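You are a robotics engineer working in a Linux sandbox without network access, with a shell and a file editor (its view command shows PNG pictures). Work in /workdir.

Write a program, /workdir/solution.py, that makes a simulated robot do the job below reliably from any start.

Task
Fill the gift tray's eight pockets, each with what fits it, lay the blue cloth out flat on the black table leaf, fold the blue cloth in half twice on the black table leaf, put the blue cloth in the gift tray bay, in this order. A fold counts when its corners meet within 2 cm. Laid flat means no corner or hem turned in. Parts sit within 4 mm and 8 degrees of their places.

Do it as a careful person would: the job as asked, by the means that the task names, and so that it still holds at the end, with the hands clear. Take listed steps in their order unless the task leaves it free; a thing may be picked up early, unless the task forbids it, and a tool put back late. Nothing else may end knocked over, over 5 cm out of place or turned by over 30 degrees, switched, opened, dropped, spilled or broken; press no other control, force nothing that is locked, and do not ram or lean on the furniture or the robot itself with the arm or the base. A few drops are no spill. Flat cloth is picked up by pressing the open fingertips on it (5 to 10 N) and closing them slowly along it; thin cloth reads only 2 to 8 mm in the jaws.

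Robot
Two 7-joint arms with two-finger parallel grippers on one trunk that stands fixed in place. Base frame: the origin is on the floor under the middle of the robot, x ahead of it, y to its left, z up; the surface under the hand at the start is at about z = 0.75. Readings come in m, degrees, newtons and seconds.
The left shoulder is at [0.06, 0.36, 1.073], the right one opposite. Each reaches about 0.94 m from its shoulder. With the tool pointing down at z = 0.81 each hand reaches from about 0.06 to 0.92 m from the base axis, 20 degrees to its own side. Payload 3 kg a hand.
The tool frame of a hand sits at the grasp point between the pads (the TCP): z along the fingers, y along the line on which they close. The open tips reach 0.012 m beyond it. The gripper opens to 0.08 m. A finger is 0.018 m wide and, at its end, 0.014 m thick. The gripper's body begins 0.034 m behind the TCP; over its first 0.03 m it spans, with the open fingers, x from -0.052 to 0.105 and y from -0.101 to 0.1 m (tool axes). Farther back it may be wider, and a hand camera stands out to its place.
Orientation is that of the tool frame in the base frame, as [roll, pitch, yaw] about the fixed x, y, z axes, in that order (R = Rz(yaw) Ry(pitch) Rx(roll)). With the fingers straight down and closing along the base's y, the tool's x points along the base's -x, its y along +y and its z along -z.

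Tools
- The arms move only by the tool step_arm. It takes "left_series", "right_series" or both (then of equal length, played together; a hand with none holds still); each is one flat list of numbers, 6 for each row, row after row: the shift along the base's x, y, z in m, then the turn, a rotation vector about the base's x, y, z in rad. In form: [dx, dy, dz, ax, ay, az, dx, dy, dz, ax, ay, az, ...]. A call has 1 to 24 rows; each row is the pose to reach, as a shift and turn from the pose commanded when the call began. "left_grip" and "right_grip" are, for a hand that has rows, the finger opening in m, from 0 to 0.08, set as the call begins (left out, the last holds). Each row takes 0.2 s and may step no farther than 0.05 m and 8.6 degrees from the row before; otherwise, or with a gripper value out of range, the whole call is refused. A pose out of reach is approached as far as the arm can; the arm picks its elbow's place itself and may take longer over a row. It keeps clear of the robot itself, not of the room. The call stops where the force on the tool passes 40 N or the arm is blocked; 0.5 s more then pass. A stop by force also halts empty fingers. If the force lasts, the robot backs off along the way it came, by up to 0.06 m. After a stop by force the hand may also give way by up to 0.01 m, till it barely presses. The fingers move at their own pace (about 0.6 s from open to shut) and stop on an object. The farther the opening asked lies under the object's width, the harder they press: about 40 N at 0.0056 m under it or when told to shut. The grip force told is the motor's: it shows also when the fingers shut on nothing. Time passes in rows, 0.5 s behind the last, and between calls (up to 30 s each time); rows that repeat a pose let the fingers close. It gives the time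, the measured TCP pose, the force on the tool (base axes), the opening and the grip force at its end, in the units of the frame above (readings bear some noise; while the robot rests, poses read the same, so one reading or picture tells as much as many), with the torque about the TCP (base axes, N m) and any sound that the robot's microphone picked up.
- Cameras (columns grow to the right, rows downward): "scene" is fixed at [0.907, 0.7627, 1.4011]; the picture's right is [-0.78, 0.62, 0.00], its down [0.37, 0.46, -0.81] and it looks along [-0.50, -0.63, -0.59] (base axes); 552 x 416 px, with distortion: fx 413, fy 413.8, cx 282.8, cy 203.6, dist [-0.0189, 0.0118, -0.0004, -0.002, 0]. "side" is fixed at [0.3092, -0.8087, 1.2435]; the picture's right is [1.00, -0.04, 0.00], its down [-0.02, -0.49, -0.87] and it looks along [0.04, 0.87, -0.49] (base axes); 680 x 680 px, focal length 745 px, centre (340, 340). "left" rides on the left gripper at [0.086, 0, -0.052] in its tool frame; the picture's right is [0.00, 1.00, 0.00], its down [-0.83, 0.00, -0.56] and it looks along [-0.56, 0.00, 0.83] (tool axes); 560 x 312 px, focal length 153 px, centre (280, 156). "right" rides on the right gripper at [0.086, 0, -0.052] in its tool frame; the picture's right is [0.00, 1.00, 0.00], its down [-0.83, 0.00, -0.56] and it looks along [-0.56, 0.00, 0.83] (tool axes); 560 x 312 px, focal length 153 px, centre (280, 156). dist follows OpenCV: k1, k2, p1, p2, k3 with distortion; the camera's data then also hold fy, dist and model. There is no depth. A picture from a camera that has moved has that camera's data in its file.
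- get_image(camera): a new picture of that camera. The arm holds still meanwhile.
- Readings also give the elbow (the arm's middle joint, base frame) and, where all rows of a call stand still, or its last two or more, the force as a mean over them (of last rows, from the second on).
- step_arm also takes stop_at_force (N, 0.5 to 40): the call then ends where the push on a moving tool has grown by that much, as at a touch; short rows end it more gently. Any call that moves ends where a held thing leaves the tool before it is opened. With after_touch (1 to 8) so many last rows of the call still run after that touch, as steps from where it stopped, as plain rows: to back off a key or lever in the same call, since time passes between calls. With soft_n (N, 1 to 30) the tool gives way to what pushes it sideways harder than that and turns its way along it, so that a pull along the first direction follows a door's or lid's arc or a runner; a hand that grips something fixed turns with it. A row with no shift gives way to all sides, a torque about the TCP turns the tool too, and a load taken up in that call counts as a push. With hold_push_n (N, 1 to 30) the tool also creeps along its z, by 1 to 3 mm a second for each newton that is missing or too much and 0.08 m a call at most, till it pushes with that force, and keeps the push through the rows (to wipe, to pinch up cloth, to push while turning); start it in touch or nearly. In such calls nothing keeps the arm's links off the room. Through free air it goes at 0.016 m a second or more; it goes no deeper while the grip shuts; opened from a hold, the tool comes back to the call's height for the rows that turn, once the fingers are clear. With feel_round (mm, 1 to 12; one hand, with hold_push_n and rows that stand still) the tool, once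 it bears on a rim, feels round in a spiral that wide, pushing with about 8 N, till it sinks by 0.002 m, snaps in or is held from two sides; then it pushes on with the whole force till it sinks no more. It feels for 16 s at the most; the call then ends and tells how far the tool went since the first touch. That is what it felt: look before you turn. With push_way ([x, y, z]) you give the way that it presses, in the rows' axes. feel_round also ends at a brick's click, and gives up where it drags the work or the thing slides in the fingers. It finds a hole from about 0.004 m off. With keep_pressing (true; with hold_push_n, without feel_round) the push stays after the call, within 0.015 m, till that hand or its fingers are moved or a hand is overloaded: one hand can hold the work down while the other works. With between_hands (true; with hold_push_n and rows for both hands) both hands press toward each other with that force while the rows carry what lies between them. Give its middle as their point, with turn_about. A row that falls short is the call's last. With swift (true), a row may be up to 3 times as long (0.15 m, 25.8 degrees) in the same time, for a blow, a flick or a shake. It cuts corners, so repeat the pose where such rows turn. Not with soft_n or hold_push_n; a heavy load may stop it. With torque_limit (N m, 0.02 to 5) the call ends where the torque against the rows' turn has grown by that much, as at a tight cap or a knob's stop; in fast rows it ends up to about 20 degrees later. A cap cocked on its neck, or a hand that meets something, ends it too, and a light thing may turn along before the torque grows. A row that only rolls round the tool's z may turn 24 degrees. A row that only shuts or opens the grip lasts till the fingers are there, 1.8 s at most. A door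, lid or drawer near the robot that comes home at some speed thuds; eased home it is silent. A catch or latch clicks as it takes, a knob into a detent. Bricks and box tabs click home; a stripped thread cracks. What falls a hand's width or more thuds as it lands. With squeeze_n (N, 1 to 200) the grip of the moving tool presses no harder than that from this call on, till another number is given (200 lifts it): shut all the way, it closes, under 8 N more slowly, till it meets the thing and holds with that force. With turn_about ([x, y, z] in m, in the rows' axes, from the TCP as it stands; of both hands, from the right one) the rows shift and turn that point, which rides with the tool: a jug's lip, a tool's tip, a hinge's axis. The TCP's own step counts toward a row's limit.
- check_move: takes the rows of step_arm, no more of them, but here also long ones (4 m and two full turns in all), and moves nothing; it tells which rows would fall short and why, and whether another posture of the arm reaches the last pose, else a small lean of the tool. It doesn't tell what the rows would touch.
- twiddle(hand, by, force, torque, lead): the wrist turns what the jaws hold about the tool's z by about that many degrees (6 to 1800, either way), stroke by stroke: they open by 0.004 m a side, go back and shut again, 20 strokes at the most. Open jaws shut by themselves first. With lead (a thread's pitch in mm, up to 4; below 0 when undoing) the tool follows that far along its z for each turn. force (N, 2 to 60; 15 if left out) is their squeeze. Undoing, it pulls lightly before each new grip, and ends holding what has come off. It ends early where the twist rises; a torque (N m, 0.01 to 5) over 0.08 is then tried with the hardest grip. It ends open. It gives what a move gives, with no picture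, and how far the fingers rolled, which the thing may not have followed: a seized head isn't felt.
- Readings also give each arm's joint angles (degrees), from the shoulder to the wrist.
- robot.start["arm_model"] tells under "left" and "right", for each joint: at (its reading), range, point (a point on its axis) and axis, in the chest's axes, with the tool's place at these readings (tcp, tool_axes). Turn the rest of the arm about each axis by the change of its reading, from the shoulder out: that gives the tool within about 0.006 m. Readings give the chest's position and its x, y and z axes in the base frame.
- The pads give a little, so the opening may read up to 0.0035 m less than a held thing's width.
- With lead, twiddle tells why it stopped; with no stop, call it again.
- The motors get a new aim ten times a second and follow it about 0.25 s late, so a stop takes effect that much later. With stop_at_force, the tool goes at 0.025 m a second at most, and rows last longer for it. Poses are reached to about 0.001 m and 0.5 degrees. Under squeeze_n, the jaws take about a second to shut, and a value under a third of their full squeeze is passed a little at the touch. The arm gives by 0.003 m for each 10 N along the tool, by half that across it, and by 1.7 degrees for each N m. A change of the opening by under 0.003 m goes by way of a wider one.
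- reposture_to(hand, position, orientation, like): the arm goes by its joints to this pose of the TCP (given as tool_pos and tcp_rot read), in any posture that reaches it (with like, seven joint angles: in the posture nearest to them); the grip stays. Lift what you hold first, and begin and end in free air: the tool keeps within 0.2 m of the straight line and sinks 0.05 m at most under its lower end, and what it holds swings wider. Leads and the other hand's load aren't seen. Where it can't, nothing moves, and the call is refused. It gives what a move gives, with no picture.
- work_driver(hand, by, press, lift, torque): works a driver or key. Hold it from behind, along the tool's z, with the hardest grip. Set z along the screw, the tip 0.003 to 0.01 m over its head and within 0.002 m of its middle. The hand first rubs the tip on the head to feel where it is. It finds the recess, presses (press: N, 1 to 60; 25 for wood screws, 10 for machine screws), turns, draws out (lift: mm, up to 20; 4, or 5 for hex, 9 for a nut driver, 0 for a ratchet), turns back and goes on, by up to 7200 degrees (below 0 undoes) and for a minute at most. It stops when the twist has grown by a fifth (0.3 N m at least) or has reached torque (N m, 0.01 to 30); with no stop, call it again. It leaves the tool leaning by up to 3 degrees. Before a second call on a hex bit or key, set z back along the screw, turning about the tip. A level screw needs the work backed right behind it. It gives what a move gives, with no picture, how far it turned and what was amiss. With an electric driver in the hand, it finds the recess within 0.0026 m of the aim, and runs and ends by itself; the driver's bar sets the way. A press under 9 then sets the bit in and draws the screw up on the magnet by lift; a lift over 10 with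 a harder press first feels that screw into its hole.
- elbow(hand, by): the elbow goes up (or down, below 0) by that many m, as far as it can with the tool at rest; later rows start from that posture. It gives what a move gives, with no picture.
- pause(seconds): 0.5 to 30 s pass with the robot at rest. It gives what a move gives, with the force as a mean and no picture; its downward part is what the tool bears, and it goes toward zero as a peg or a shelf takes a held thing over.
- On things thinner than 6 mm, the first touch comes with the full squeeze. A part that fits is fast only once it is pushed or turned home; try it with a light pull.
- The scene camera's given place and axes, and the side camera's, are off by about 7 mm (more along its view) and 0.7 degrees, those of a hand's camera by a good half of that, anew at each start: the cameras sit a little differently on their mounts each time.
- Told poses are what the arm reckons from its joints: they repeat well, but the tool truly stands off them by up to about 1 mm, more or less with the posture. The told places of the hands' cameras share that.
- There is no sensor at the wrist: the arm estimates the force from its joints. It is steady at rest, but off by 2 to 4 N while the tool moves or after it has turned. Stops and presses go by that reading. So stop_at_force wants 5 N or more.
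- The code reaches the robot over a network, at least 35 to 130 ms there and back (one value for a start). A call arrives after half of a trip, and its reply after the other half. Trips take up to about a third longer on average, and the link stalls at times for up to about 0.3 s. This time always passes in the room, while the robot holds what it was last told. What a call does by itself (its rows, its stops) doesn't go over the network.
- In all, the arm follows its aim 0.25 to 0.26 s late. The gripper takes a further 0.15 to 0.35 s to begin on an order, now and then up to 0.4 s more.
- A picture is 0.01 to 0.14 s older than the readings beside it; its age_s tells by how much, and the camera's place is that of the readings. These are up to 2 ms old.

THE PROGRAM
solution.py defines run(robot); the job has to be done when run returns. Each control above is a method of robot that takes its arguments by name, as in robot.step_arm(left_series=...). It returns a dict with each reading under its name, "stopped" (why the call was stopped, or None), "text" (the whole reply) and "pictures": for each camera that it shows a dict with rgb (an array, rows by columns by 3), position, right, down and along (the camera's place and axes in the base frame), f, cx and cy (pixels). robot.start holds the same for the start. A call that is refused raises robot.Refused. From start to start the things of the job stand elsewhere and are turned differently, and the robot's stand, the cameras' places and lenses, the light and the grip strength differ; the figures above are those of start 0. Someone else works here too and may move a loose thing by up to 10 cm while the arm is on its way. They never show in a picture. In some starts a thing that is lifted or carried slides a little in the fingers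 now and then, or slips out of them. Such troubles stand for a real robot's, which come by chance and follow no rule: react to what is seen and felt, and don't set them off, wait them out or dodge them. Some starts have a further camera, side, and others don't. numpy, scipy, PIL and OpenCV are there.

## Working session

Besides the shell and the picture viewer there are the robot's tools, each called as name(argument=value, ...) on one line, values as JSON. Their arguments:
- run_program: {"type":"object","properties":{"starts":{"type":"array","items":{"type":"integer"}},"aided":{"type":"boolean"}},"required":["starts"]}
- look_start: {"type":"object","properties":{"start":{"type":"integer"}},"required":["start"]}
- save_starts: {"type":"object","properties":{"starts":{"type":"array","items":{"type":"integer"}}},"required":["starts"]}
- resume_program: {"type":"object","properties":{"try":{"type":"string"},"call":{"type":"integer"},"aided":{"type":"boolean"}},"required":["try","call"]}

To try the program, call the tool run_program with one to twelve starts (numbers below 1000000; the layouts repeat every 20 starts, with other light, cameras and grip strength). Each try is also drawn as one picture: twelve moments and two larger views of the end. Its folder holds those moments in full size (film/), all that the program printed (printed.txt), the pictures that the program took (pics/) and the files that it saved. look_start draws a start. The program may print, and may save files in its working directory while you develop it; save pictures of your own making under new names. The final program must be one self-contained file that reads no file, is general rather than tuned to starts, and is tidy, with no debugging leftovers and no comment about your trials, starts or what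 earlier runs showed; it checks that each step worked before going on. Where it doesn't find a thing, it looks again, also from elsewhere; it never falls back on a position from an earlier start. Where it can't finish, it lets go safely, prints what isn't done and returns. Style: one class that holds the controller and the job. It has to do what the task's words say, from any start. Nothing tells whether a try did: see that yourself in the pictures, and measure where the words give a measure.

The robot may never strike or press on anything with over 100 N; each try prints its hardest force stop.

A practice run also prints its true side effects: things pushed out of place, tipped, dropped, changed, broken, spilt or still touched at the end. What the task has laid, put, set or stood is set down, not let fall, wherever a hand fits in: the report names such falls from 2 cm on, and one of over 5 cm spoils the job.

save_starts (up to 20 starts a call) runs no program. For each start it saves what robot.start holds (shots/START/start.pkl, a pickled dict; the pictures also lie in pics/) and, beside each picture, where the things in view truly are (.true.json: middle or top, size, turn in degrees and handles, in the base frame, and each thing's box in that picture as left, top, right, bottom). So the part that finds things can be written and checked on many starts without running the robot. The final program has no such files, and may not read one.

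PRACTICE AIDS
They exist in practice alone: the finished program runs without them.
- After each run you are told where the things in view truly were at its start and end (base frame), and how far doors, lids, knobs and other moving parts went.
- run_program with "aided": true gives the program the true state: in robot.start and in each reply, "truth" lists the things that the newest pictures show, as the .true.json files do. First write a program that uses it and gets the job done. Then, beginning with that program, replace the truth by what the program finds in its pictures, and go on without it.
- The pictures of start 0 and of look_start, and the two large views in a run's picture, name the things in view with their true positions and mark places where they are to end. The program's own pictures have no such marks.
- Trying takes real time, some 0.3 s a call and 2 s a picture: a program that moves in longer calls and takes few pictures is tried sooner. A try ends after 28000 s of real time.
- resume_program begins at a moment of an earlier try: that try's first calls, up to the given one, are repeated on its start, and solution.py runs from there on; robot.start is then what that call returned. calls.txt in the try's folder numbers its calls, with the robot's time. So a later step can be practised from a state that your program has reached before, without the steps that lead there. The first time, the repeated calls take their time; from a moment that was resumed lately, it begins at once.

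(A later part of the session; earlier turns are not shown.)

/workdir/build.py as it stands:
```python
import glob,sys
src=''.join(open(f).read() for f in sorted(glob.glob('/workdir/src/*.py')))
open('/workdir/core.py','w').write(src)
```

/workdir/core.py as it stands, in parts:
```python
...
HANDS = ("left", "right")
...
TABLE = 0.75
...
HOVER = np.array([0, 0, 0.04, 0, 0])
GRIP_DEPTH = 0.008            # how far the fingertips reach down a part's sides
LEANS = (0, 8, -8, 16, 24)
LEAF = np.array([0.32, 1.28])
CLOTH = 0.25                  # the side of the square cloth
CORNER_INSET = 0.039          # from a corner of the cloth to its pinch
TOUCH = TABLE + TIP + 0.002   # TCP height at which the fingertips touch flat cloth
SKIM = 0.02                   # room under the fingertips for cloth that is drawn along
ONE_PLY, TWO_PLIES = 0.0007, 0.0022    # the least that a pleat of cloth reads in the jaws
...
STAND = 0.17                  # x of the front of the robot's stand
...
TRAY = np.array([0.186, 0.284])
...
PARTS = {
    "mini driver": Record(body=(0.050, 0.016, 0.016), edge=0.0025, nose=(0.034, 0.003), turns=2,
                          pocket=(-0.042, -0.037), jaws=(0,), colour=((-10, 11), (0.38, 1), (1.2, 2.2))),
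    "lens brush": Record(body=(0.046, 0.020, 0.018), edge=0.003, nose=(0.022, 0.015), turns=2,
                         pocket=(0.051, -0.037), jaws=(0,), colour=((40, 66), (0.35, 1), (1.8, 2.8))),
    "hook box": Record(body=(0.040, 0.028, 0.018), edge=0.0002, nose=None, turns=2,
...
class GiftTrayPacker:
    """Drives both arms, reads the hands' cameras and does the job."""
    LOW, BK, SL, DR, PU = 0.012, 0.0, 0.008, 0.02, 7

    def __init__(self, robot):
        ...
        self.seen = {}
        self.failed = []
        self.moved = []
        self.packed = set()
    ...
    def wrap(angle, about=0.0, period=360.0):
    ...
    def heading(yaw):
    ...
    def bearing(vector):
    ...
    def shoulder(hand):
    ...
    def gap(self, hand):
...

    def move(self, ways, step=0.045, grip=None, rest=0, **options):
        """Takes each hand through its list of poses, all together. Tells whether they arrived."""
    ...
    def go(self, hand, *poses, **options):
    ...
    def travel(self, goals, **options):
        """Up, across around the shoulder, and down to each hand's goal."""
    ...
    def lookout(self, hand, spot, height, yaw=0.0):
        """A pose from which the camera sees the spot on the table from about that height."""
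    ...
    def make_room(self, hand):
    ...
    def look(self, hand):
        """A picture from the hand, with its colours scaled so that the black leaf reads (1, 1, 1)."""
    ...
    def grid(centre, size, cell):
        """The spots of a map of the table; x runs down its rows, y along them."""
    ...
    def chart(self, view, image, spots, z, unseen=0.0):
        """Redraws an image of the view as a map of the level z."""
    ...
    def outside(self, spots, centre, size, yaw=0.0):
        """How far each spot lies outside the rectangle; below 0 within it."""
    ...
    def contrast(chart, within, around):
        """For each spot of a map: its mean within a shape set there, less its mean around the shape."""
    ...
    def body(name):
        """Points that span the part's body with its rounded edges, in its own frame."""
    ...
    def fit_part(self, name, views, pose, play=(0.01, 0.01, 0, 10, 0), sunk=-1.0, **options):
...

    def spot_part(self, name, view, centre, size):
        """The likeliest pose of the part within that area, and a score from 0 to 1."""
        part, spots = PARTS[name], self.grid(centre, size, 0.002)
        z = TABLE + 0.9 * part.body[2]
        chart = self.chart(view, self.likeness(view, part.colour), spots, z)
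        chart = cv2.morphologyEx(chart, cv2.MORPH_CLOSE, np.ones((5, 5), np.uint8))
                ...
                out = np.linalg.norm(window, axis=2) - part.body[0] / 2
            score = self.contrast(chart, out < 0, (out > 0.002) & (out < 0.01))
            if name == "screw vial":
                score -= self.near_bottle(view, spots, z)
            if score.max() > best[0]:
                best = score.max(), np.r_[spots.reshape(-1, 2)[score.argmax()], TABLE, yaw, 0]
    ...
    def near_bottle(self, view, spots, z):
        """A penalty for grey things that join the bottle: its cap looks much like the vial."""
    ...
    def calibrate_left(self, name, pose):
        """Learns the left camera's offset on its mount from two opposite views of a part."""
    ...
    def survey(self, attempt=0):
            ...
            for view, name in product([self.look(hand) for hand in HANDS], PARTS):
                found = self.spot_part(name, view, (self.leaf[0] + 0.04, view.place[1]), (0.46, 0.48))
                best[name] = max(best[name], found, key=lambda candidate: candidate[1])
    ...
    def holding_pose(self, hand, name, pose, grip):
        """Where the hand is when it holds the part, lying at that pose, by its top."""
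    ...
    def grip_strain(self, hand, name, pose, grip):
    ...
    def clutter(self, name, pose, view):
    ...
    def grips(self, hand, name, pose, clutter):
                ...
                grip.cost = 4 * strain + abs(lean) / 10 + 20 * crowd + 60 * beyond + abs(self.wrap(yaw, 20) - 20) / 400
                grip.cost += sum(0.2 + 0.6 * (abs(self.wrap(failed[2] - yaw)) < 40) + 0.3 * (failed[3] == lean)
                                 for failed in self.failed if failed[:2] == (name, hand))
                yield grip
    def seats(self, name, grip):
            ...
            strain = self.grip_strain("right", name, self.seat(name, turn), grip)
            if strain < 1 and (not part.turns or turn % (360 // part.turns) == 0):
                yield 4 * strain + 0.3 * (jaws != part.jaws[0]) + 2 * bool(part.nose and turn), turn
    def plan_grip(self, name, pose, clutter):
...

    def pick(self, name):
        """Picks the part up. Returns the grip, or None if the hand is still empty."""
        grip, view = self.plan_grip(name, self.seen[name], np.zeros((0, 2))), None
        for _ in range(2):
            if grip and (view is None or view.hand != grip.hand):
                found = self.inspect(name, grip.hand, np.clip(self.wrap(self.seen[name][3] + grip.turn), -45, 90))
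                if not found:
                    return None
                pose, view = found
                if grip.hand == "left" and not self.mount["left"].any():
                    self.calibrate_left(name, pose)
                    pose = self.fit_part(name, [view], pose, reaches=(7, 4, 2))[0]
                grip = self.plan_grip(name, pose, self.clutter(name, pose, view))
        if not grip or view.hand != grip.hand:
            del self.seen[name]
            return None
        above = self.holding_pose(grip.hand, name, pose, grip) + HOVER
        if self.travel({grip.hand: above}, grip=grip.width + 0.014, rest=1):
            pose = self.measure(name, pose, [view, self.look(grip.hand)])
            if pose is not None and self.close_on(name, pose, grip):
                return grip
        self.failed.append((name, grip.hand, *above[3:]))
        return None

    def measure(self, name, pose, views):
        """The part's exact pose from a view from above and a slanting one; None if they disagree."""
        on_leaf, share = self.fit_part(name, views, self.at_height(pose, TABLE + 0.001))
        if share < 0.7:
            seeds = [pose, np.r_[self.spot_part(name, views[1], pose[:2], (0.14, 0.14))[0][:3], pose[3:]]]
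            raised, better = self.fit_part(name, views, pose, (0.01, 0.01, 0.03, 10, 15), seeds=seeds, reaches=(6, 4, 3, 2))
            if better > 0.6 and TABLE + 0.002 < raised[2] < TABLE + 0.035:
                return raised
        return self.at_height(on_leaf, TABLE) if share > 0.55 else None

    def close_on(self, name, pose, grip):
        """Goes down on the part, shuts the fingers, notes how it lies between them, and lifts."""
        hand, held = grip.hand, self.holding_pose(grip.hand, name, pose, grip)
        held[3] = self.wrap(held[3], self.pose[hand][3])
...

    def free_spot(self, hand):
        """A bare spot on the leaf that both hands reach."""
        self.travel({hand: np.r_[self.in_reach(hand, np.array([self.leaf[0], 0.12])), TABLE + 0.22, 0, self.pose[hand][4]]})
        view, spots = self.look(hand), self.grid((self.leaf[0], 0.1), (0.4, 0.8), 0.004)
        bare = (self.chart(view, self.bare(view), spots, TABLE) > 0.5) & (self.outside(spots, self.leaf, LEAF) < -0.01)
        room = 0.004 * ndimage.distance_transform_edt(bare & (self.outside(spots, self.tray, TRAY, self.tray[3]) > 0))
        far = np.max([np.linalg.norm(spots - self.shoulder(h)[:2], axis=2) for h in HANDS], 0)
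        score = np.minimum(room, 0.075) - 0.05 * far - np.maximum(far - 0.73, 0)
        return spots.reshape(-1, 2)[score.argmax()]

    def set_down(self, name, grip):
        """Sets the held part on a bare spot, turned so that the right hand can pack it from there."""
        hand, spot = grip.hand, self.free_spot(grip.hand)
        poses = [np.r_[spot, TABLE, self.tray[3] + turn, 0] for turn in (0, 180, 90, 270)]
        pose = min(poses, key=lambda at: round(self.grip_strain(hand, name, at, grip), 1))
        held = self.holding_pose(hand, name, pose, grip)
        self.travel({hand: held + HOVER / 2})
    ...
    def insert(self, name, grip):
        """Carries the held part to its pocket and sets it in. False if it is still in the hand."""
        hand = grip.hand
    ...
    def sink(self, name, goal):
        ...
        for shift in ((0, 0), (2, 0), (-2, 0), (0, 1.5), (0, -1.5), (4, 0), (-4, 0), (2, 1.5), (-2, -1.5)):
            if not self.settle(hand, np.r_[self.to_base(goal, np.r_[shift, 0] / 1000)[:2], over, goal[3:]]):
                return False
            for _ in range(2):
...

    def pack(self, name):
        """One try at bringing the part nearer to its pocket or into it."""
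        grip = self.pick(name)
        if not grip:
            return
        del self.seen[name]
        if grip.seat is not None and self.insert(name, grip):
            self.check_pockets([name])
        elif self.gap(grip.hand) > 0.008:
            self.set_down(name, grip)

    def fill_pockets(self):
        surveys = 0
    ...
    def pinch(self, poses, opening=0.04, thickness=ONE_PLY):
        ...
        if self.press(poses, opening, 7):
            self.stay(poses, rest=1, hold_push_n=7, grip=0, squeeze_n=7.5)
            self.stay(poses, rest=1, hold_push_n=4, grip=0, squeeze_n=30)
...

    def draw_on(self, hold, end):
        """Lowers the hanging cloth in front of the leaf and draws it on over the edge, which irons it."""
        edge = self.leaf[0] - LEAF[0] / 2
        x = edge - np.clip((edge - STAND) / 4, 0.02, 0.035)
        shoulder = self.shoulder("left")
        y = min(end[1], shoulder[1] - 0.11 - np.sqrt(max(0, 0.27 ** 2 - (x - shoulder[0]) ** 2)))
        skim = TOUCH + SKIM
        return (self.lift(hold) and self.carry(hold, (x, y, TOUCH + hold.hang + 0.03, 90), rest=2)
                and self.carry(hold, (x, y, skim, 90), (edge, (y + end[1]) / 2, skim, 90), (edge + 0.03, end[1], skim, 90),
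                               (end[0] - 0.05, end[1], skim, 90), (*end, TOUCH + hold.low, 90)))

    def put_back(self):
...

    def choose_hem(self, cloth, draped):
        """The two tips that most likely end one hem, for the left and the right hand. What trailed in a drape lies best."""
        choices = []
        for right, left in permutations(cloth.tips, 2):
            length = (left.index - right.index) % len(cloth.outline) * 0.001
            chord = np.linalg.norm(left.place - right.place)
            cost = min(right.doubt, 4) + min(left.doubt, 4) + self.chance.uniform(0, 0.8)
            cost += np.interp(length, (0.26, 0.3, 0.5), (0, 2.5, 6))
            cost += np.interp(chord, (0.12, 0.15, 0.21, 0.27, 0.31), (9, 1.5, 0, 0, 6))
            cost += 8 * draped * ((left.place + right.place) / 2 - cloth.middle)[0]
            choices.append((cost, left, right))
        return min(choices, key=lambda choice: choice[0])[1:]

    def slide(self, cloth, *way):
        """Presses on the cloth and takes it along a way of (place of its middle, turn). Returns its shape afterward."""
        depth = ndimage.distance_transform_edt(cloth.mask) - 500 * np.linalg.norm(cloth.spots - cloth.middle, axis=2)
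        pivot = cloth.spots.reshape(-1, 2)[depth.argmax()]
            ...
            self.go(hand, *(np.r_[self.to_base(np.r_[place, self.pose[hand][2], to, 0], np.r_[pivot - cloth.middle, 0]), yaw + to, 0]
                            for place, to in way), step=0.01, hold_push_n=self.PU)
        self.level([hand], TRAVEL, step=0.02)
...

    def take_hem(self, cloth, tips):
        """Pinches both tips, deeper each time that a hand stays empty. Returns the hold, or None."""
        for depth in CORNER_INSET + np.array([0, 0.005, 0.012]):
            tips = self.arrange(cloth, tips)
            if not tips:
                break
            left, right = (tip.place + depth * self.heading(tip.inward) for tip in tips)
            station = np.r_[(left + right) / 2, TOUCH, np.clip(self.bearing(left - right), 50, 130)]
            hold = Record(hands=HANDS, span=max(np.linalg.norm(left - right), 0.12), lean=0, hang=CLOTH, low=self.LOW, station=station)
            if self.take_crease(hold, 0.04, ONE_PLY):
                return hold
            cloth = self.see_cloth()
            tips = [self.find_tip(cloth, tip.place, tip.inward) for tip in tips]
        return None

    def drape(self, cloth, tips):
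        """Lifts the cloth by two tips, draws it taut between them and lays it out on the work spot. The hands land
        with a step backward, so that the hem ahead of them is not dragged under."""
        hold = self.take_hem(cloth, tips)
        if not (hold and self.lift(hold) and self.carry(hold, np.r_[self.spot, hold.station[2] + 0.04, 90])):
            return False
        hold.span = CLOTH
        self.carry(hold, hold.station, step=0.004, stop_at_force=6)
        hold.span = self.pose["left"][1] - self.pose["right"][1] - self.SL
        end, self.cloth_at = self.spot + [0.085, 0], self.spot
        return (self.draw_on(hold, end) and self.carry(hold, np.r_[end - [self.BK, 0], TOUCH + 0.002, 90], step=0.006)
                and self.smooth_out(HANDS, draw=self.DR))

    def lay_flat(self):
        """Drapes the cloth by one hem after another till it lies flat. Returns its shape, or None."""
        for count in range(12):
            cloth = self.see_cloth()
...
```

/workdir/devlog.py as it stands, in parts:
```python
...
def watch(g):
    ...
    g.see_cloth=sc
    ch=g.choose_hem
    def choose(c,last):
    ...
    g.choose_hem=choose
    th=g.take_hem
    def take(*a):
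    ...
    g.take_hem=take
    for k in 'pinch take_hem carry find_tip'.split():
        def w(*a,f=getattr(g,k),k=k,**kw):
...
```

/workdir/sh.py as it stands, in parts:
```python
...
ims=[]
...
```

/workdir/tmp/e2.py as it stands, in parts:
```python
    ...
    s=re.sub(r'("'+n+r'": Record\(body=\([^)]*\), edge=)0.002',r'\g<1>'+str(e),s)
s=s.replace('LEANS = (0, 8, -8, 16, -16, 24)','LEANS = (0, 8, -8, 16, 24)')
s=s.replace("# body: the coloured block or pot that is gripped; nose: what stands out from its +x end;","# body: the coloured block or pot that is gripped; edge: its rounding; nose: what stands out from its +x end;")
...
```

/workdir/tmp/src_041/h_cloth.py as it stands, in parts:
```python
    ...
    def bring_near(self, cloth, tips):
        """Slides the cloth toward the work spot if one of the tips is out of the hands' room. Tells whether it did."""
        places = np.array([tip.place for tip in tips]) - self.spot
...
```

```bash
cd /workdir; python3 lg.py 045_start27 120 160 | cut -c1-190; python3 sh.py 045_start27:36-45
```

```text
. 120 195.4 r [.3312,-.5777,.7886] F[1.6,-.6,-7.1] g0.0265
. 121 196.2 r [.332,-.5772,.7887] F[-.6,-.9,-7.2] g0.0265
. 122 197.8 r [.3321,-.5775,.7806] F[4.0,1.0,-2.0] g0.0265 {stop_at_force: 6}
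lower (right,[.3326,-.5765,.7803,.3234,-8.0]) -> True @122
sink (hook box,[.3317,-.5773,.7762,-.1455,-8.0]) -> True @122
. 123 199.0 r [.332,-.5775,.7806] F[1.9,.7,-1.4] g0.0316 {right_grip: .0315}
. 124 200.2 r [.3309,-.5778,.8164] F[1.0,1.6,-.5] g0.0316
insert (hook box,{hand=right,turn=0,lean=-8,width=.028,cost=1.033,seat=0,}) -> True @124
. 125 203.3 r [.4584,-.5417,.8366] F[3.2,1.4,.4] g0.0316
fit_tray ((v36),[.396,-.4574,.75,-.1455,.0]) -> ([.3956,-.4613,.75,.0166,.0],1) @126
spot_tray (v36,[.396,-.4614,.75,-.1455,.0]) -> [.3956,-.4613,.75,.0166,.0] @126
fit_tray ((v36),[.3956,-.4613,.75,.0166,.0]) -> ([.3956,-.4613,.75,.0213,.0],1) @126
fit_part (hook box,(v36),[.3316,-.5773,.7536,.0166,.0],(.005,.005,0,5,0),.0094) -> ([.3315,-.5786,.7536,.2047,.0],.8214) @126
point_nose (hook box,[.3316,-.5773,.7536,.0166,.0],v36) -> [.3316,-.5773,.7536,.0166,.0] @126
seated (hook box,v36) -> True @126
check_pockets ((hook box)) -> None @126
pack (hook box) -> None @126
plan_grip (wax cube,[.524,-.125,.75,.0,.0],[]) -> {hand=right,turn=0,lean=0,width=.024,cost=.05,seat=0} @126
. 127 206.7 r [.5866,-.1256,.8517] F[1.3,2.2,-.9] g0.0799 {right_grip: .08}
spot_part (wax cube,v37,[.524,-.125],(.3,.3)) -> ([.524,-.125,.75,.0,.0],.9874) @128
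fit_part (wax cube,(v37),[.524,-.125,.75,.0,.0]) -> ([.5245,-.1256,.75,11.7664,.0],1) @128
point_nose (wax cube,[.5245,-.1256,.75,11.7664,.0],v37) -> [.5245,-.1256,.75,11.7664,.0] @128
inspect (wax cube,right,0) -> ([.5245,-.1256,.75,11.7664,.0],v37) @128
plan_grip (wax cube,[.5245,-.1256,.75,11.7664,.0],arr(266,2)) -> {hand=right,turn=0,lean=0,width=.024,cost=.02058,seat=0} @128
. 129 209.5 r [.5239,-.1267,.8156] F[1.4,2.4,.4] g0.0377 {right_grip: .038}
fit_part (wax cube,(v37,v38),[.5245,-.1256,.751,11.7664,.0]) -> ([.5245,-.1257,.751,12.1549,.0],1) @130
measure (wax cube,[.5245,-.1256,.75,11.7664,.0],(v37,v38)) -> [.5245,-.1257,.75,12.1549,.0] @130
. 131 210.5 r [.5241,-.1261,.7888] F[-.7,1.8,-.2] g0.0377
lower (right,[.5245,-.1257,.7893,12.1549,.0]) -> True @131
. 132 211.7 r [.524,-.126,.7764] F[2.3,.4,.4] g0.0377 {stop_at_force: 9}
lower (right,[.5245,-.1257,.776,12.1549,.0]) -> True @132
. 133 212.9 r [.524,-.126,.7765] F[1.8,-.3,1.1] g0.0231 {squeeze_n: 200,right_grip: .0}
fit_part (wax cube,(v39),[.5246,-.1259,.75,12.1549,.0],(.005,.005,0,0,0)) -> ([.5261,-.1267,.75,12.1549,.0],1) @134
sight (wax cube,{hand=right,turn=0,lean=0,width=.024,cost=.02058,seat=0,pose=[.5245,-.1257,.75,12.1549,.0],tool=[.524,-.126,.7765,12.1549,.0]},v39) -> .001293 @134
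. 135 214.3 r [.5239,-.126,.7956] F[2.3,.2,-1.7] g0.0231
close_on (wax cube,[.5245,-.1257,.75,12.1549,.0],{hand=right,turn=0,lean=0,width=.024,cost=.02058,seat=0,}) -> True @135
pick (wax cube) -> {hand=right,turn=0,lean=0,width=.024,cost=.02058,seat=0,} @135
. 136 218.3 r [.3777,-.5784,.8193] F[1.1,.0,-.3] g0.0228
fit_part (wax cube,(v40),[.3783,-.5784,.7928,.0166,.0],(.005,.005,0,0,0)) -> ([.376,-.5791,.7928,.0166,.0],.6889) @137
sight (wax cube,{hand=right,turn=0,lean=0,width=.024,cost=.02058,seat=0,},v40) -> -.002247 @137
holds (wax cube,{hand=right,turn=0,lean=0,width=.024,cost=.02058,seat=0,},v40) -> False @137
insert (wax cube,{hand=right,turn=0,lean=0,width=.024,cost=.02058,seat=0,}) -> False @137
. 138 222.9 r [.4191,.1192,.9699] F[-.2,-.3,-2.1] g0.0228
free_spot (right) -> [.46,.092] @139
. 140 224.4 r [.4335,.1098,.9302] F[1.2,-.7,-.2] g0.0  STOP  4 (right hand): the held thing left the tool
```

View /workdir/tmp/a.png

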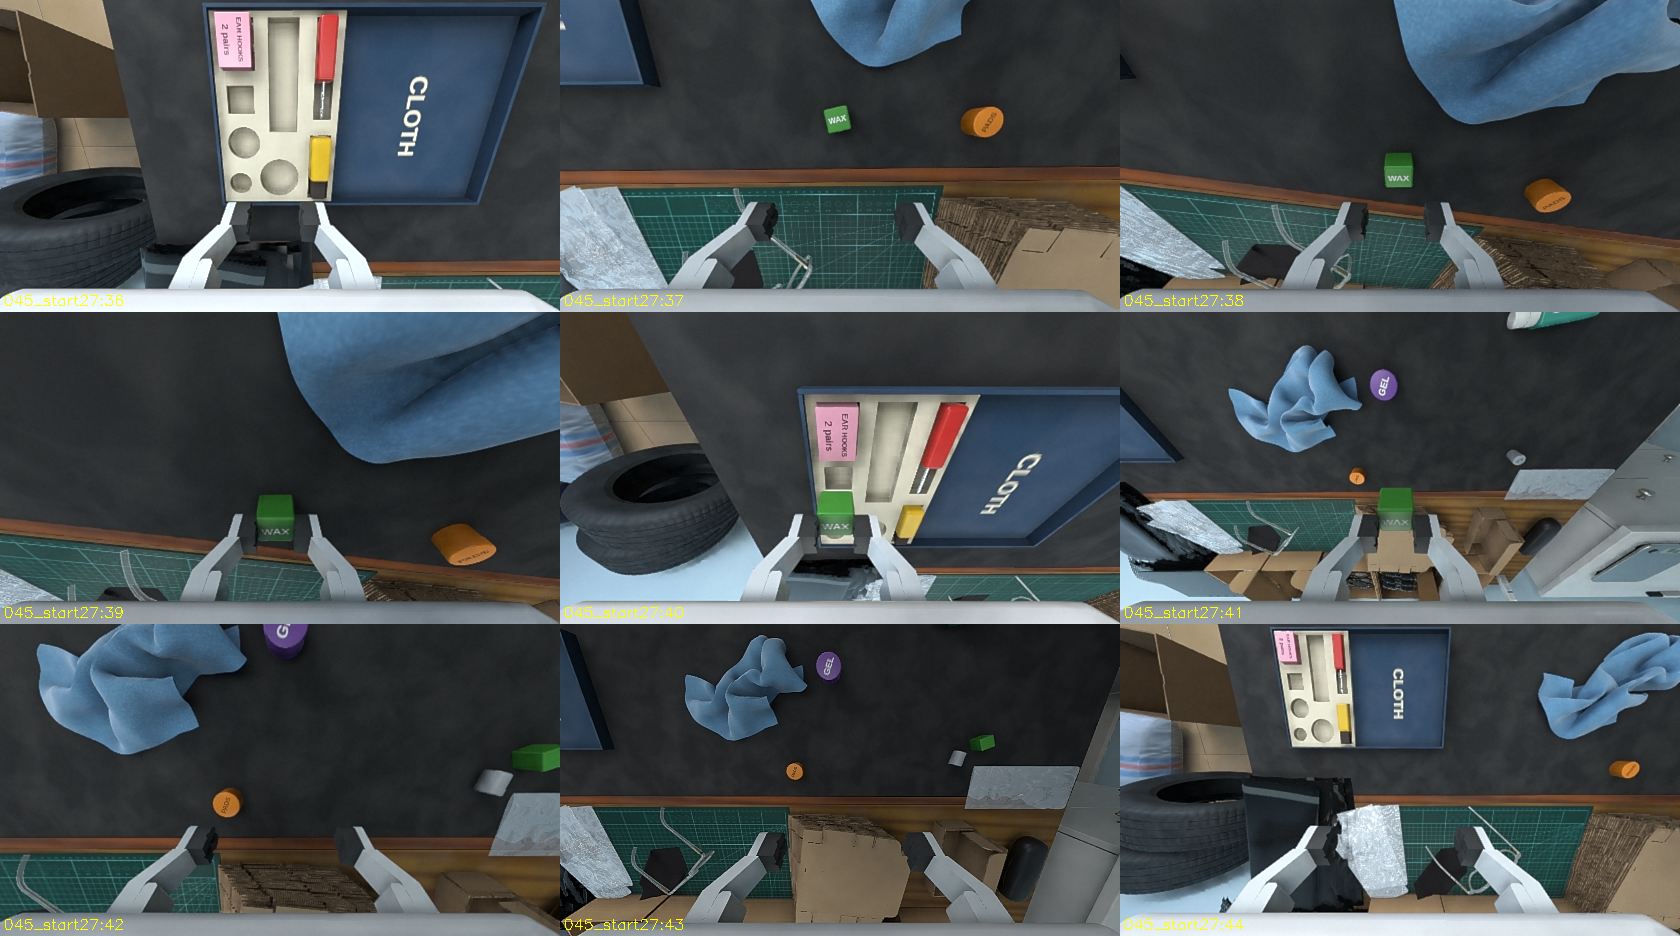

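```bash
cd /workdir; for d in runs/*; do [ -f $d/log.txt ] || continue; if grep -q "fill_pockets" $d/log.txt; then echo -n "$(basename $d) "; grep "held thing left" $d/log.txt | sed -E 's/ +\. ([0-9]+) [0-9.]+ (. \[[^]]*\]).*/\1 \2;/' | tr '\n' ' ' | cut -c1-150; echo " holdsF: $(grep -c 'holds.*-> False' $d/log.txt)"; fi; done; python3 lg.py 045_start44 222 252 | cut -c1-170
```

```text
022_start32  holdsF: 0
024_start20  holdsF: 8
024_start30  holdsF: 1
024_start37  holdsF: 1
024_start41 54 r [0.6516, -0.2018, 0.8503]; 
 holdsF: 5
024_start46  holdsF: 4
024_start59  holdsF: 2
041_start20 247 r [0.4297, 0.2079, 0.8129]; 
 holdsF: 0
041_start30  holdsF: 1
041_start37  holdsF: 0
041_start41 117 l [0.6153, 0.1196, 0.97]; 
 holdsF: 0
041_start46  holdsF: 0
041_start59  holdsF: 1
045_start27 140 r [0.4335, 0.1098, 0.9302]; 
 holdsF: 2
045_start31  holdsF: 0
045_start44 179 r [0.5027, -0.442, 0.7956]; 320 l [0.4641, 0.1203, 0.9703]; 
 holdsF: 0
045_start49  holdsF: 0
045_start57  holdsF: 0
045_start66  holdsF: 0
. 222 321.4 r [.4993,-.4417,.7922] F[.9,.4,-.5] g0.0 {stop_at_force: 6} STOP  4 (right hand):
lower (right,[.4992,-.4422,.7836,1.5934,.0]) -> False @222
. 223 322.7 r [.4994,-.4418,.7922] F[.4,.4,-.2] g0.0 {stop_at_force: 6} STOP  3 (right hand):
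lower (right,[.4993,-.4417,.7836,1.5934,.0]) -> False @223
. 224 323.6 r [.4993,-.4421,.7957] F[.1,.4,-.3] g0.0
. 225 324.6 r [.5042,-.4398,.7958] F[-1.7,.1,-.2] g0.0
lower (right,[.5047,-.4401,.796,2.0473,.0]) -> True @225
. 226 325.4 r [.5048,-.441,.7961] F[-2.0,.6,-.6] g0.0
. 227 326.2 r [.505,-.4392,.796] F[-1.9,.4,-.3] g0.0
. 228 327.1 r [.5041,-.4399,.7959] F[-2.0,.6,-.7] g0.0
. 229 328.6 r [.5046,-.44,.7923] F[-1.3,-1.5,.5] g0.0 {stop_at_force: 6} STOP  5 (right hand):
lower (right,[.5047,-.4401,.7836,1.5334,.0]) -> False @229
. 230 329.9 r [.5046,-.44,.7923] F[-.3,-.2,-.1] g0.0 {stop_at_force: 6} STOP  3 (right hand):
lower (right,[.5046,-.44,.7836,1.5334,.0]) -> False @230
. 231 330.8 r [.5044,-.44,.7958] F[.3,.6,.5] g0.0
. 232 331.8 r [.5011,-.4434,.7954] F[1.6,.1,.3] g0.0
lower (right,[.5008,-.4432,.796,2.0473,.0]) -> True @232
. 233 332.7 r [.5011,-.4434,.7953] F[1.8,.2,.5] g0.0
. 234 333.5 r [.5003,-.4431,.7957] F[2.1,-.7,1.0] g0.0
. 235 334.4 r [.5002,-.4432,.7955] F[1.7,-.5,1.2] g0.0
. 236 336.0 r [.5004,-.4434,.7922] F[.8,-.2,.3] g0.0 {stop_at_force: 6} STOP  5 (right hand):
lower (right,[.5007,-.443,.7836,1.5334,.0]) -> False @236
. 237 337.2 r [.5004,-.4435,.7922] F[-.1,-.1,-.9] g0.0 {stop_at_force: 6} STOP  3 (right hand):
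lower (right,[.5004,-.4434,.7836,1.5334,.0]) -> False @237
. 238 338.1 r [.5003,-.4438,.796] F[-.2,1.1,-.9] g0.0
sink (screw vial,[.5027,-.4416,.7836,2.0473,.0]) -> False @238
insert (screw vial,{hand=right,turn=15,lean=0,width=.022,cost=.0125,seat=345,}) -> False @238
pack (screw vial) -> None @238
. 239 341.3 l [.5872,.2121,.9715] F[.2,1.2,-2.1] g0.0798 r [.5875,-.3078,.9718] F[.2,1.3,-2.6] g0.08 {left_grip: .08,right_grip: .08}
spot_part (screw vial,v52,(.504,.2116),(.46,.48)) -> ([.416,.1616,.75,.0,.0],.488) @241
spot_part (pad pot,v52,(.504,.2116),(.46,.48)) -> ([.572,.2436,.75,.0,.0],.9832) @241
spot_part (gel pot,v52,(.504,.2116),(.46,.48)) -> ([.416,.1616,.75,.0,.0],.9842) @241
spot_part (cleaner bottle,v52,(.504,.2116),(.46,.48)) -> ([.678,-.0024,.75,127.5,.0],.4174) @241
spot_part (mini driver,v53,(.504,-.3101),(.46,.48)) -> ([.372,-.3641,.75,.0,.0],.9351) @241
spot_part (lens brush,v53,(.504,-.3101),(.46,.48)) -> ([.472,-.3601,.75,.0,.0],.96) @241
spot_part (hook box,v53,(.504,-.3101),(.46,.48)) -> ([.368,-.4441,.75,.0,.0],.9912) @241
spot_part (wax cube,v53,(.504,-.3101),(.46,.48)) -> ([.416,-.4421,.75,.0,.0],.9981) @241
spot_part (screw vial,v53,(.504,-.3101),(.46,.48)) -> ([.408,-.2681,.75,.0,.0],.7209) @241
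spot_part (cleaner bottle,v53,(.504,-.3101),(.46,.48)) -> ([.722,-.2601,.75,90.0,.0],.3567) @241
. 242 346.3 l [.5868,.4927,.9722] F[1.3,.3,-.9] g0.0798 r [.5872,-.048,.9719] F[1.2,-.7,.0] g0.08 {left_grip: .08,right_grip: .08}
spot_part (screw vial,v54,(.504,.4921),(.46,.48)) -> ([.642,.4941,.75,.0,.0],.515) @244
spot_part (cleaner bottle,v54,(.504,.4921),(.46,.48)) -> ([.39,.4641,.75,45.0,.0],.8504) @244
spot_part (screw vial,v55,(.504,-.0499),(.46,.48)) -> ([.408,-.2519,.75,.0,.0],.7411) @244
spot_part (pad pot,v55,(.504,-.0499),(.46,.48)) -> ([.642,-.2739,.75,.0,.0],.3157) @244
spot_part (gel pot,v55,(.504,-.0499),(.46,.48)) -> ([.418,.1601,.75,.0,.0],.9061) @244
```

```bash
cd /workdir; python3 lg.py 045_start27 290 320 'cleaner|STOP' | cut -c1-170 | head -30; python3 - <<'E'
import json,glob
for s in range(20):
    T={}
    for f in glob.glob(f'shots/{s}/pics/*.true.json')+glob.glob(f'shots/{s}/*.true.json'):
        d=json.load(open(f))
        for t in (d if isinstance(d,list) else d.get('things',d.get('truth',[]))): T[t['name']]=t
    c=T.get('blue cloth'); print(s, c and round(c['top_z']-.75,3), end='; ')
print(T.get('cleaner bottle'), T.get('wax cube'))
E
```

```text
. 294 458.4 r [.4571,-.541,.7806] F[1.1,1.7,3.0] g0.0377 {stop_at_force: 6} STOP  7 (right hand):
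plan_grip (cleaner bottle,[.662,-.0954,.75,142.5,.0],[]) -> {hand=right,turn=180,lean=0,width=.026,cost=9.544,seat=None} @298
spot_part (cleaner bottle,v87,[.662,-.0954],(.3,.3)) -> ([.682,-.0234,.75,.0,.0],.39) @300
inspect (cleaner bottle,right,-37.5) -> None @300
pick (cleaner bottle) -> None @300
pack (cleaner bottle) -> None @300
spot_part (cleaner bottle,v88,(.46,.1198),(.46,.48)) -> ([.278,.3238,.75,97.5,.0],.9625) @303
spot_part (cleaner bottle,v89,(.46,-.4002),(.46,.48)) -> ([.658,-.3782,.75,7.5,.0],.426) @303
spot_part (cleaner bottle,v90,(.46,.4003),(.46,.48)) -> ([.278,.3243,.75,97.5,.0],.9589) @306
spot_part (cleaner bottle,v91,(.46,-.1402),(.46,.48)) -> ([.66,-.2862,.75,157.5,.0],.4049) @306
plan_grip (cleaner bottle,[.278,.3238,.75,97.5,.0],[]) -> {hand=right,turn=0,lean=-8,width=.026,cost=5.371,seat=0} @306
spot_part (cleaner bottle,v92,[.278,.3238],(.3,.3)) -> ([.274,.3238,.75,97.5,.0],.953) @309
fit_part (cleaner bottle,(v92),[.274,.3238,.75,97.5,.0]) -> ([.275,.3248,.75,99.2246,.0],.8768) @309
point_nose (cleaner bottle,[.275,.3248,.75,99.2246,.0],v92) -> [.275,.3248,.75,279.2246,.0] @309
inspect (cleaner bottle,right,90) -> ([.275,.3248,.75,279.2246,.0],v92) @309
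plan_grip (cleaner bottle,[.275,.3248,.75,279.2246,.0],arr(156,2)) -> None @309
pick (cleaner bottle) -> None @309
pack (cleaner bottle) -> None @309
spot_part (cleaner bottle,v93,(.46,.1198),(.46,.48)) -> ([.278,.3238,.75,97.5,.0],.9347) @312
spot_part (cleaner bottle,v95,(.46,.3997),(.46,.48)) -> ([.278,.3237,.75,97.5,.0],.9345) @315
spot_part (cleaner bottle,v96,(.46,-.1403),(.46,.48)) -> ([.678,-.1463,.75,90.0,.0],.3477) @315
plan_grip (cleaner bottle,[.278,.3238,.75,97.5,.0],[]) -> {hand=right,turn=0,lean=-8,width=.026,cost=5.371,seat=0} @315
spot_part (cleaner bottle,v97,[.278,.3238],(.3,.3)) -> ([.276,.3238,.75,97.5,.0],.946) @318
fit_part (cleaner bottle,(v97),[.276,.3238,.75,97.5,.0]) -> ([.2751,.3242,.75,98.4648,.0],.8993) @318
point_nose (cleaner bottle,[.2751,.3242,.75,98.4648,.0],v97) -> [.2751,.3242,.75,278.4648,.0] @318
inspect (cleaner bottle,right,90) -> ([.2751,.3242,.75,278.4648,.0],v97) @318
plan_grip (cleaner bottle,[.2751,.3242,.75,278.4648,.0],arr(153,2)) -> None @318
pick (cleaner bottle) -> None @318
pack (cleaner bottle) -> None @318
0 0.053; 1 0.049; 2 0.051; 3 0.055; 4 0.053; 5 0.047; 6 0.056; 7 0.052; 8 0.054; 9 0.052; 10 0.051; 11 0.047; 12 0.052; 13 0.045; 14 0.06; 15 0.047; 16 0.047; 17 0.055; 18 0.048; 19 0.046; {'name': 'cleaner bottle', 'centre': [0.672, 0.016, 0.763], 'size': [0.096, 0.026, 0.026], 'yaw': -86.0, 'tilt': 0, 'foot_top_z': [0.75, 0.776], 'box': [220, 149, 256, 162]} {'name': 'wax cube', 'centre': [0.573, 0.333, 0.761], 'size': [0.024, 0.024, 0.022], 'yaw': 33.0, 'tilt': 0, 'foot_top_z': [0.75, 0.772], 'box': [355, 114, 371, 129]}
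```

```bash
cd /workdir; cat ed.py; cat off.py | head -50; cat > tmp/o6.py <<'E'
import sys; sys.path.insert(0,'/workdir')
import json,glob,core
from core import *
for s in range(20):
    T={}
    for f in glob.glob(f'shots/{s}/pics/*.true.json')+glob.glob(f'shots/{s}/*.true.json'):
        d=json.load(open(f))
        for t in (d if isinstance(d,list) else d.get('things',d.get('truth',[]))): T[t['name']]=t
    g=GiftTrayPacker.__new__(GiftTrayPacker); g.failed=[]; g.moved=[]
    tr=T['gift tray']; g.tray=np.r_[tr['centre'][:2],.75,tr['yaw'],0]; g.leaf=np.array(T['black table leaf']['centre'][:2]) if 'black table leaf' in T else None
    o=[]
    for n,p in PARTS.items():
        if n not in T: o.append(n+'?'); continue
        t=T[n]; c=np.array(t['centre'][:2])-g.heading(t.get('yaw',0))*(p.nose or (0,))[0]/2
        pose=np.r_[c,.75,t.get('yaw',0),0]; G=g.plan_grip(n,pose,np.zeros((0,2)))
        st=G and g.grip_strain(G.hand,n,pose,G)
        if not G or st>.3: o.append(f"{n} {c.round(3)} {t.get('yaw')} "+(f"{G.hand} {G.lean} {st:.2f}" if G else 'NONE'))
    print(s,o)
E
python3 tmp/o6.py
```

```text
import glob
def rep(a,b,n=1):
    hits=[f for f in glob.glob('/workdir/src/*.py') if a in open(f).read()]
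    assert len(hits)==1,(a,hits); s=open(hits[0]).read(); assert s.count(a)==n,(a,s.count(a)); open(hits[0],'w').write(s.replace(a,b))
def method(name,text):
    import re
    for f in glob.glob('/workdir/src/*.py'):
        s=open(f).read(); m=re.search(r'^(    @staticmethod\n)?    def '+name+r'\(.*?(?=^    (?:def |@|# -)|^def |\Z)',s,re.S|re.M)
        if m:
            open(f,'w').write(s[:m.start()]+(text.strip('\n')+'\n\n' if text else '')+s[m.end():]); return
    raise KeyError(name)
import build
from tools_a import *
from core import *
np.set_printoptions(precision=4,suppress=True,linewidth=200)
class Fake:
    def pause(s,**k): return s.last
    def get_image(s,camera): return {'pictures':{camera:s.pic}}
def make(run):
    f=Fake(); f.last=load(run,0)[3]; return GiftTrayPacker(f)
def view(g,run,i):
    n,p,T,l=load(run,i); g.robot.pic=p; g.reading=l; v=g.look(n); v.T=T; v.raw=p['rgb']; return v
def tpose(t):
    n=t['name']; p=np.r_[t['centre'][:2],t['foot_top_z'][0],t['yaw'],0]
    if n in PARTS and PARTS[n].nose: p[:2]-=GiftTrayPacker.heading(p[3])*PARTS[n].nose[0]/2
    return p
def err(n,p,t):
    d=p-tpose(t); k=1 if n not in PARTS or PARTS[n].nose else PARTS[n].turns
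    return np.r_[d[:3]*1000,GiftTrayPacker.wrap(d[3],0,360/k) if k else 0].round(1)
def restore(run,i):
    run=glob.glob(f'runs/{run}*')[0][5:]; g=make(run); st=pickle.load(open(f'runs/{run}/p{i:03d}.pkl','rb'))['state']; vars(g).update(st); return g,view(g,run,i)
def crop(v,u,w=140,h=140,k=3): return cv2.resize(cv2.getRectSubPix(v.raw,(w,h),tuple(map(float,u))),None,fx=k,fy=k,interpolation=cv2.INTER_CUBIC)Traceback (most recent call last):
  File "/workdir/tmp/o6.py", line 10, in <module>
    tr=T['gift tray']; g.tray=np.r_[tr['centre'][:2],.75,tr['yaw'],0]; g.leaf=np.array(T['black table leaf']['centre'][:2]) if 'black table leaf' in T else None
                                                                                       ~~~~~~~~~~~~~~~~~~~~~^^^^^^^^^^
KeyError: 'centre'
```

```bash
cd /workdir; sed -i "s/T\['black table leaf'\]\['centre'\]/[v for k,v in T['black table leaf'].items() if k in('top','middle','top_centre')][0]/" tmp/o6.py; python3 tmp/o6.py 2>&1 | tail -22 | cut -c1-200
```

```text
0 []
1 []
2 []
3 []
4 []
5 []
6 []
7 ['cleaner bottle [0.277 0.325] -82.0 NONE']
8 []
9 []
10 []
11 []
12 []
13 []
14 []
15 ['lens brush [0.302 0.272] 74.0 right 0 0.32']
16 []
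17 []
18 []
19 []
```

```bash
cd /workdir; cp -r src tmp/src_046; python3 - <<'E'
from ed import *
rep("LEANS = (0, 8, -8, 16, 24)","LEANS = (0, 8, -8, 16, -16, 24)")
rep("""            if strain < 1 and (not part.turns or turn % (360 // part.turns) == 0):""","""            if strain < 1 and grip.lean >= -8 and (not part.turns or turn % (360 // part.turns) == 0):""")
rep("""                grip.cost += sum(0.2 + 0.6 * (abs(self.wrap(failed[2] - yaw)) < 40) + 0.3 * (failed[3] == lean)
                                 for failed in self.failed if failed[:2] == (name, hand))""",
"""                grip.cost += sum(0.2 + 0.6 * (abs(self.wrap(tried[3] - yaw)) < 40) + 0.3 * (tried[4] == lean)
                                 for by, tried in self.failed[name] if by == hand)""")
rep("        self.failed = []\n","        self.failed = {name: [] for name in PARTS}\n")
rep('''    def spot_part(self, name, view, centre, size):
        """The likeliest pose of the part within that area, and a score from 0 to 1."""
        part, spots = PARTS[name], self.grid(centre, size, 0.002)
        z = TABLE + 0.9 * part.body[2]
''','''    def spot_part(self, name, view, centre, size, wary=False):
        """The likeliest pose of the part within that area, and a score from 0 to 1."""
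        part, spots = PARTS[name], self.grid(centre, size, 0.002)
        z = TABLE + 0.9 * part.body[2]
        doubt = self.near_bottle(view, spots, z) if name == "screw vial" else 0
        if wary:
            doubt = doubt + 0.25 * (self.outside(spots, self.leaf, LEAF) > 0)
            doubt += 0.2 * (self.outside(spots, self.tray, TRAY, self.tray[3]) < 0)
            doubt += sum(0.08 * (np.linalg.norm(spots - tried[:2], axis=2) < 0.03) for _, tried in self.failed[name])
''')
rep('''            score = self.contrast(chart, out < 0, (out > 0.002) & (out < 0.01))
            if name == "screw vial":
                score -= self.near_bottle(view, spots, z)
''','''            score = self.contrast(chart, out < 0, (out > 0.002) & (out < 0.01)) - doubt
''')
rep("(0.46, 0.48))","(0.46, 0.48), wary=True)")
method('pick','''
    def pick(self, name):
        """Picks the part up. Returns the grip, or None if the hand is still empty."""
        grip, view = self.plan_grip(name, self.seen[name], np.zeros((0, 2))), None
        for _ in range(2):
            if grip and (view is None or view.hand != grip.hand):
                found = self.inspect(name, grip.hand, np.clip(self.wrap(self.seen[name][3] + grip.turn), -45, 90))
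                if not found:
                    return None
                pose, view = found
                if grip.hand == "left" and not self.mount["left"].any():
                    self.calibrate_left(name, pose)
                    pose = self.fit_part(name, [view], pose, reaches=(7, 4, 2))[0]
                grip = self.plan_grip(name, pose, self.clutter(name, pose, view))
        if not grip:
            self.push_into_reach(self.seen.pop(name))
            return None
        grip.spot = self.free_spot(grip.hand) if grip.seat is None else pose[:2]
        above = self.holding_pose(grip.hand, name, pose, grip) + HOVER
        if view.hand == grip.hand and self.travel({grip.hand: above}, grip=grip.width + 0.014, rest=1):
            pose = self.measure(name, pose, [view, self.look(grip.hand)])
            if pose is not None and self.close_on(name, pose, grip):
                return grip
        self.failed[name].append((grip.hand, above))
        if len(self.failed[name]) % 2 == 0:
            del self.seen[name]
        return None

    def push_into_reach(self, pose):
        """Pushes a part ahead that lies too close under a shoulder to be gripped."""
        hand = "left" if pose[1] > 0 else "right"
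        if np.linalg.norm(pose[:2] - self.shoulder(hand)[:2]) < 0.3:
            behind = np.r_[pose[:2] - [0.035, 0], TOUCH + 0.005, 0, 35]
            self.make_room(hand)
            self.travel({hand: behind + [0.1, 0, 0.06, 0, 0]}, grip=0.012)
            self.go(hand, behind + HOVER, behind, behind + [0.09, 0, 0, 0, 0], step=0.02, stop_at_force=12)
''')
method('free_spot','''
    def free_spot(self, hand):
        """A bare spot on the leaf that both hands reach."""
        self.make_room(hand)
        self.travel({hand: self.lookout(hand, (self.leaf[0], 0.12), 0.3)})
        view, spots = self.look(hand), self.grid((self.leaf[0], 0.1), (0.4, 0.8), 0.004)
        bare = (self.chart(view, self.bare(view), spots, TABLE) > 0.5) & (self.outside(spots, self.leaf, LEAF) < -0.01)
        room = 0.004 * ndimage.distance_transform_edt(bare & (self.outside(spots, self.tray, TRAY, self.tray[3]) > 0))
        far = np.max([np.linalg.norm(spots - self.shoulder(h)[:2], axis=2) for h in HANDS], 0)
        score = np.minimum(room, 0.075) - 0.05 * far - np.maximum(far - 0.73, 0)
        return spots.reshape(-1, 2)[score.argmax()]
''')
rep('''        """Sets the held part on a bare spot, turned so that the right hand can pack it from there."""
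        hand, spot = grip.hand, self.free_spot(grip.hand)
        poses = [np.r_[spot, TABLE, self.tray[3] + turn, 0] for turn in (0, 180, 90, 270)]
        pose = min(poses, key=lambda at: round(self.grip_strain(hand, name, at, grip), 1))
''','''        """Sets the held part back, or on its new spot, turned so that the right hand can pack it from there."""
        hand, pose = grip.hand, grip.pose
        if grip.seat is None:
            poses = [np.r_[grip.spot, TABLE, self.tray[3] + turn, 0] for turn in (0, 180, 90, 270)]
            pose = min(poses, key=lambda at: round(self.grip_strain(hand, name, at, grip), 1))
''')
rep("        grip.spot = self.free_spot(grip.hand) if grip.seat is None else pose[:2]\n","        if grip.seat is None:\n            grip.spot = self.free_spot(grip.hand)\n")
rep('''False if it is still in the hand."""''','''Tells whether it did."""''')
rep('''over, goal[3:]]):
                return False''','''over, goal[3:]]) or self.empty(hand):
                return False''')
rep('''    def move(self, ways,''','''    def empty(self, hand):
        return self.gap(hand) < 0.008

    def move(self, ways,''')
method('pack','''
    def pack(self, name):
        """One try at bringing the part nearer to its pocket or into it."""
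        grip = self.pick(name)
        if not grip:
            return
        del self.seen[name]
        if grip.seat is not None and (self.insert(name, grip) or self.empty(grip.hand)):
            self.check_pockets([name])
        elif not self.empty(grip.hand):
            self.set_down(name, grip)
''')
E
python3 build.py; sed -i 's/g.failed=\[\]/g.failed={n:[] for n in PARTS}/' tmp/o6.py; python3 tmp/o6.py | grep -v '\[\]'
```

```text
7 ['cleaner bottle [0.277 0.325] -82.0 right -16 0.68']
15 ['lens brush [0.302 0.272] 74.0 right 0 0.32']
```

```bash
cd /workdir; python3 - <<'E'
from ed import *
rep("    LOW, BK, SL, DR, PU = 0.012, 0.0, 0.008, 0.02, 7\n","")
rep("hold_push_n=self.PU","hold_push_n=7")
method('draw_on','''
    def draw_on(self, hold, end):
        """Lowers the hanging cloth in front of the leaf and draws it on over the edge, which irons it."""
        edge, shoulder, skim = self.leaf[0] - LEAF[0] / 2, self.shoulder("left"), TOUCH + SKIM
        x = edge - np.clip((edge - STAND) / 4, 0.02, 0.035)
        y = min(end[1], shoulder[1] - 0.11 - np.sqrt(max(0, 0.27 ** 2 - (x - shoulder[0]) ** 2)))
        z = skim + 0.05 * (x < STAND + 0.05)
        return (self.lift(hold) and self.carry(hold, (x, y, TOUCH + hold.hang + 0.03, 90), rest=2)
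                and self.carry(hold, (x, y, z, 90), (edge, y, z, 90), (edge + 0.045, (y + end[1]) / 2, skim, 90),
                               (end[0] - 0.05, end[1], skim, 90), (*end, TOUCH + hold.low, 90)))
''')
method('choose_hem','''
    def choose_hem(self, cloth, draped):
        """The two tips that most likely end one hem, for the left and the right hand. What trailed in a drape lies best."""
        choices = []
        for right, left in permutations(cloth.tips, 2):
            length = (left.index - right.index) % len(cloth.outline) * 0.001
            chord = left.place - right.place
            span = chord + CORNER_INSET * (self.heading(left.inward) - self.heading(right.inward))
            cost = min(right.doubt, 4) + min(left.doubt, 4) + self.chance.uniform(0, 0.8)
            cost += np.interp(length, (0.26, 0.3, 0.5), (0, 2.5, 6))
            cost += np.interp(np.linalg.norm(chord), (0.27, 0.31), (0, 6))
            cost += np.interp(np.linalg.norm(span), (0.08, 0.11, 0.125, 0.17), (12, 8, 1.5, 0))
            cost += 8 * draped * ((left.place + right.place) / 2 - cloth.middle)[0]
            choices.append((cost, left, right))
        return min(choices, key=lambda choice: choice[0])[1:]
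''')
method('take_hem','''
    def take_hem(self, cloth, tips):
        """Pinches both tips, deeper each time that a hand stays empty. Returns the hold, or None."""
        for depth in CORNER_INSET + np.array([0, 0.005, 0.012]):
            tips = self.arrange(cloth, tips)
            if not tips:
                break
            left, right = (tip.place + depth * self.heading(tip.inward) for tip in tips)
            station = np.r_[(left + right) / 2, TOUCH, min(self.bearing(left - right), 110)]
            hold = Record(hands=HANDS, span=max(np.linalg.norm(left - right), 0.135), lean=0, hang=CLOTH, low=SKIM, station=station)
            if self.take_crease(hold, 0.04, ONE_PLY):
                return hold
            cloth = self.see_cloth()
            tips = [self.find_tip(cloth, tip.place, tip.inward) for tip in tips]
        return None
''')
method('drape','''
    def drape(self, cloth, tips):
        """Lifts the cloth by two tips, draws it taut between them and lays it out on the work spot. The hands land
        with a step backward, so that the hem ahead of them is not dragged under. Opposite corners are no use."""
        hold = self.take_hem(cloth, tips)
        if not (hold and self.lift(hold) and self.carry(hold, np.r_[self.spot, hold.station[2] + 0.04, 90])):
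            return False
        hold.span = CLOTH
        slack = self.carry(hold, hold.station, step=0.004, stop_at_force=6)
        if slack and max(tip.doubt for tip in tips) < 3:
            return False
        hold.span = self.pose["left"][1] - self.pose["right"][1] - 0.008
        end, self.cloth_at = self.spot + [0.085, 0], self.spot
        return (self.draw_on(hold, end) and self.carry(hold, np.r_[end - [0.012, 0], TOUCH + 0.002, 90], step=0.006)
                and self.smooth_out(HANDS, draw=0.02))
''')
method('lay_flat','''
    def worst_side(self, cloth, ironed):
        """The way that the side of a nearly flat cloth faces where the most is missing, sparing those ironed already."""
        gaps = cloth.spots[~cloth.mask & (self.outside(cloth.spots, cloth.centre, cloth.size, cloth.yaw) < 0)] - cloth.centre
        missing = {}
        for side, size in zip(cloth.yaw + np.arange(0, 360, 90), np.tile(cloth.size, 2)):
            area = (gaps @ self.heading(side) > size / 2 - 0.04).sum() * 1e-6 + max(0, CLOTH + 0.003 - size) * CLOTH / 2
            missing[side] = area / 4 ** sum(abs(self.wrap(side - done)) < 45 for done in ironed)
        return max(missing, key=missing.get)

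    def lay_flat(self):
        """Drapes the cloth by one hem after another, then irons what is still turned in. Returns its shape, or None."""
        cloth, ironed = self.see_cloth(), []
        for _ in range(24):
            if self.is_flat(cloth):
                return cloth
            if len(ironed) < 4 and cloth.area > 0.78 * CLOTH ** 2 and cloth.size[1] < CLOTH + 0.025:
                side = self.worst_side(cloth, ironed)
                cloth, ironed = self.iron(cloth, side), [done + 180 - side for done in ironed + [side]]
            else:
                if not self.drape(cloth, self.choose_hem(cloth, bool(ironed))):
                    self.put_back()
                cloth, ironed = self.see_cloth(), [180]
        return None
''')
E
python3 build.py; python3 - <<'E'
s=open('/workdir/devlog.py').read()
s=s.replace("    for k in 'pinch take_hem","""    ir=g.iron
    def iron(c,side):
        log('NOTE iron',round(g.wrap(side))); g.quiet_see=True; ir(c,side); g.quiet_see=False; return g.see_cloth()
    g.iron=iron
    for k in 'fold_once fold_again put_back move_folded'.split():
        def w(*a,f=getattr(g,k),k=k,**kw): log('NOTE',k); return f(*a,**kw)
        setattr(g,k,w)
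    for k in 'pinch take_hem""")
open('/workdir/devlog.py','w').write(s)
E
cp sol_full.py solution.py
```

```text
(no output)
```

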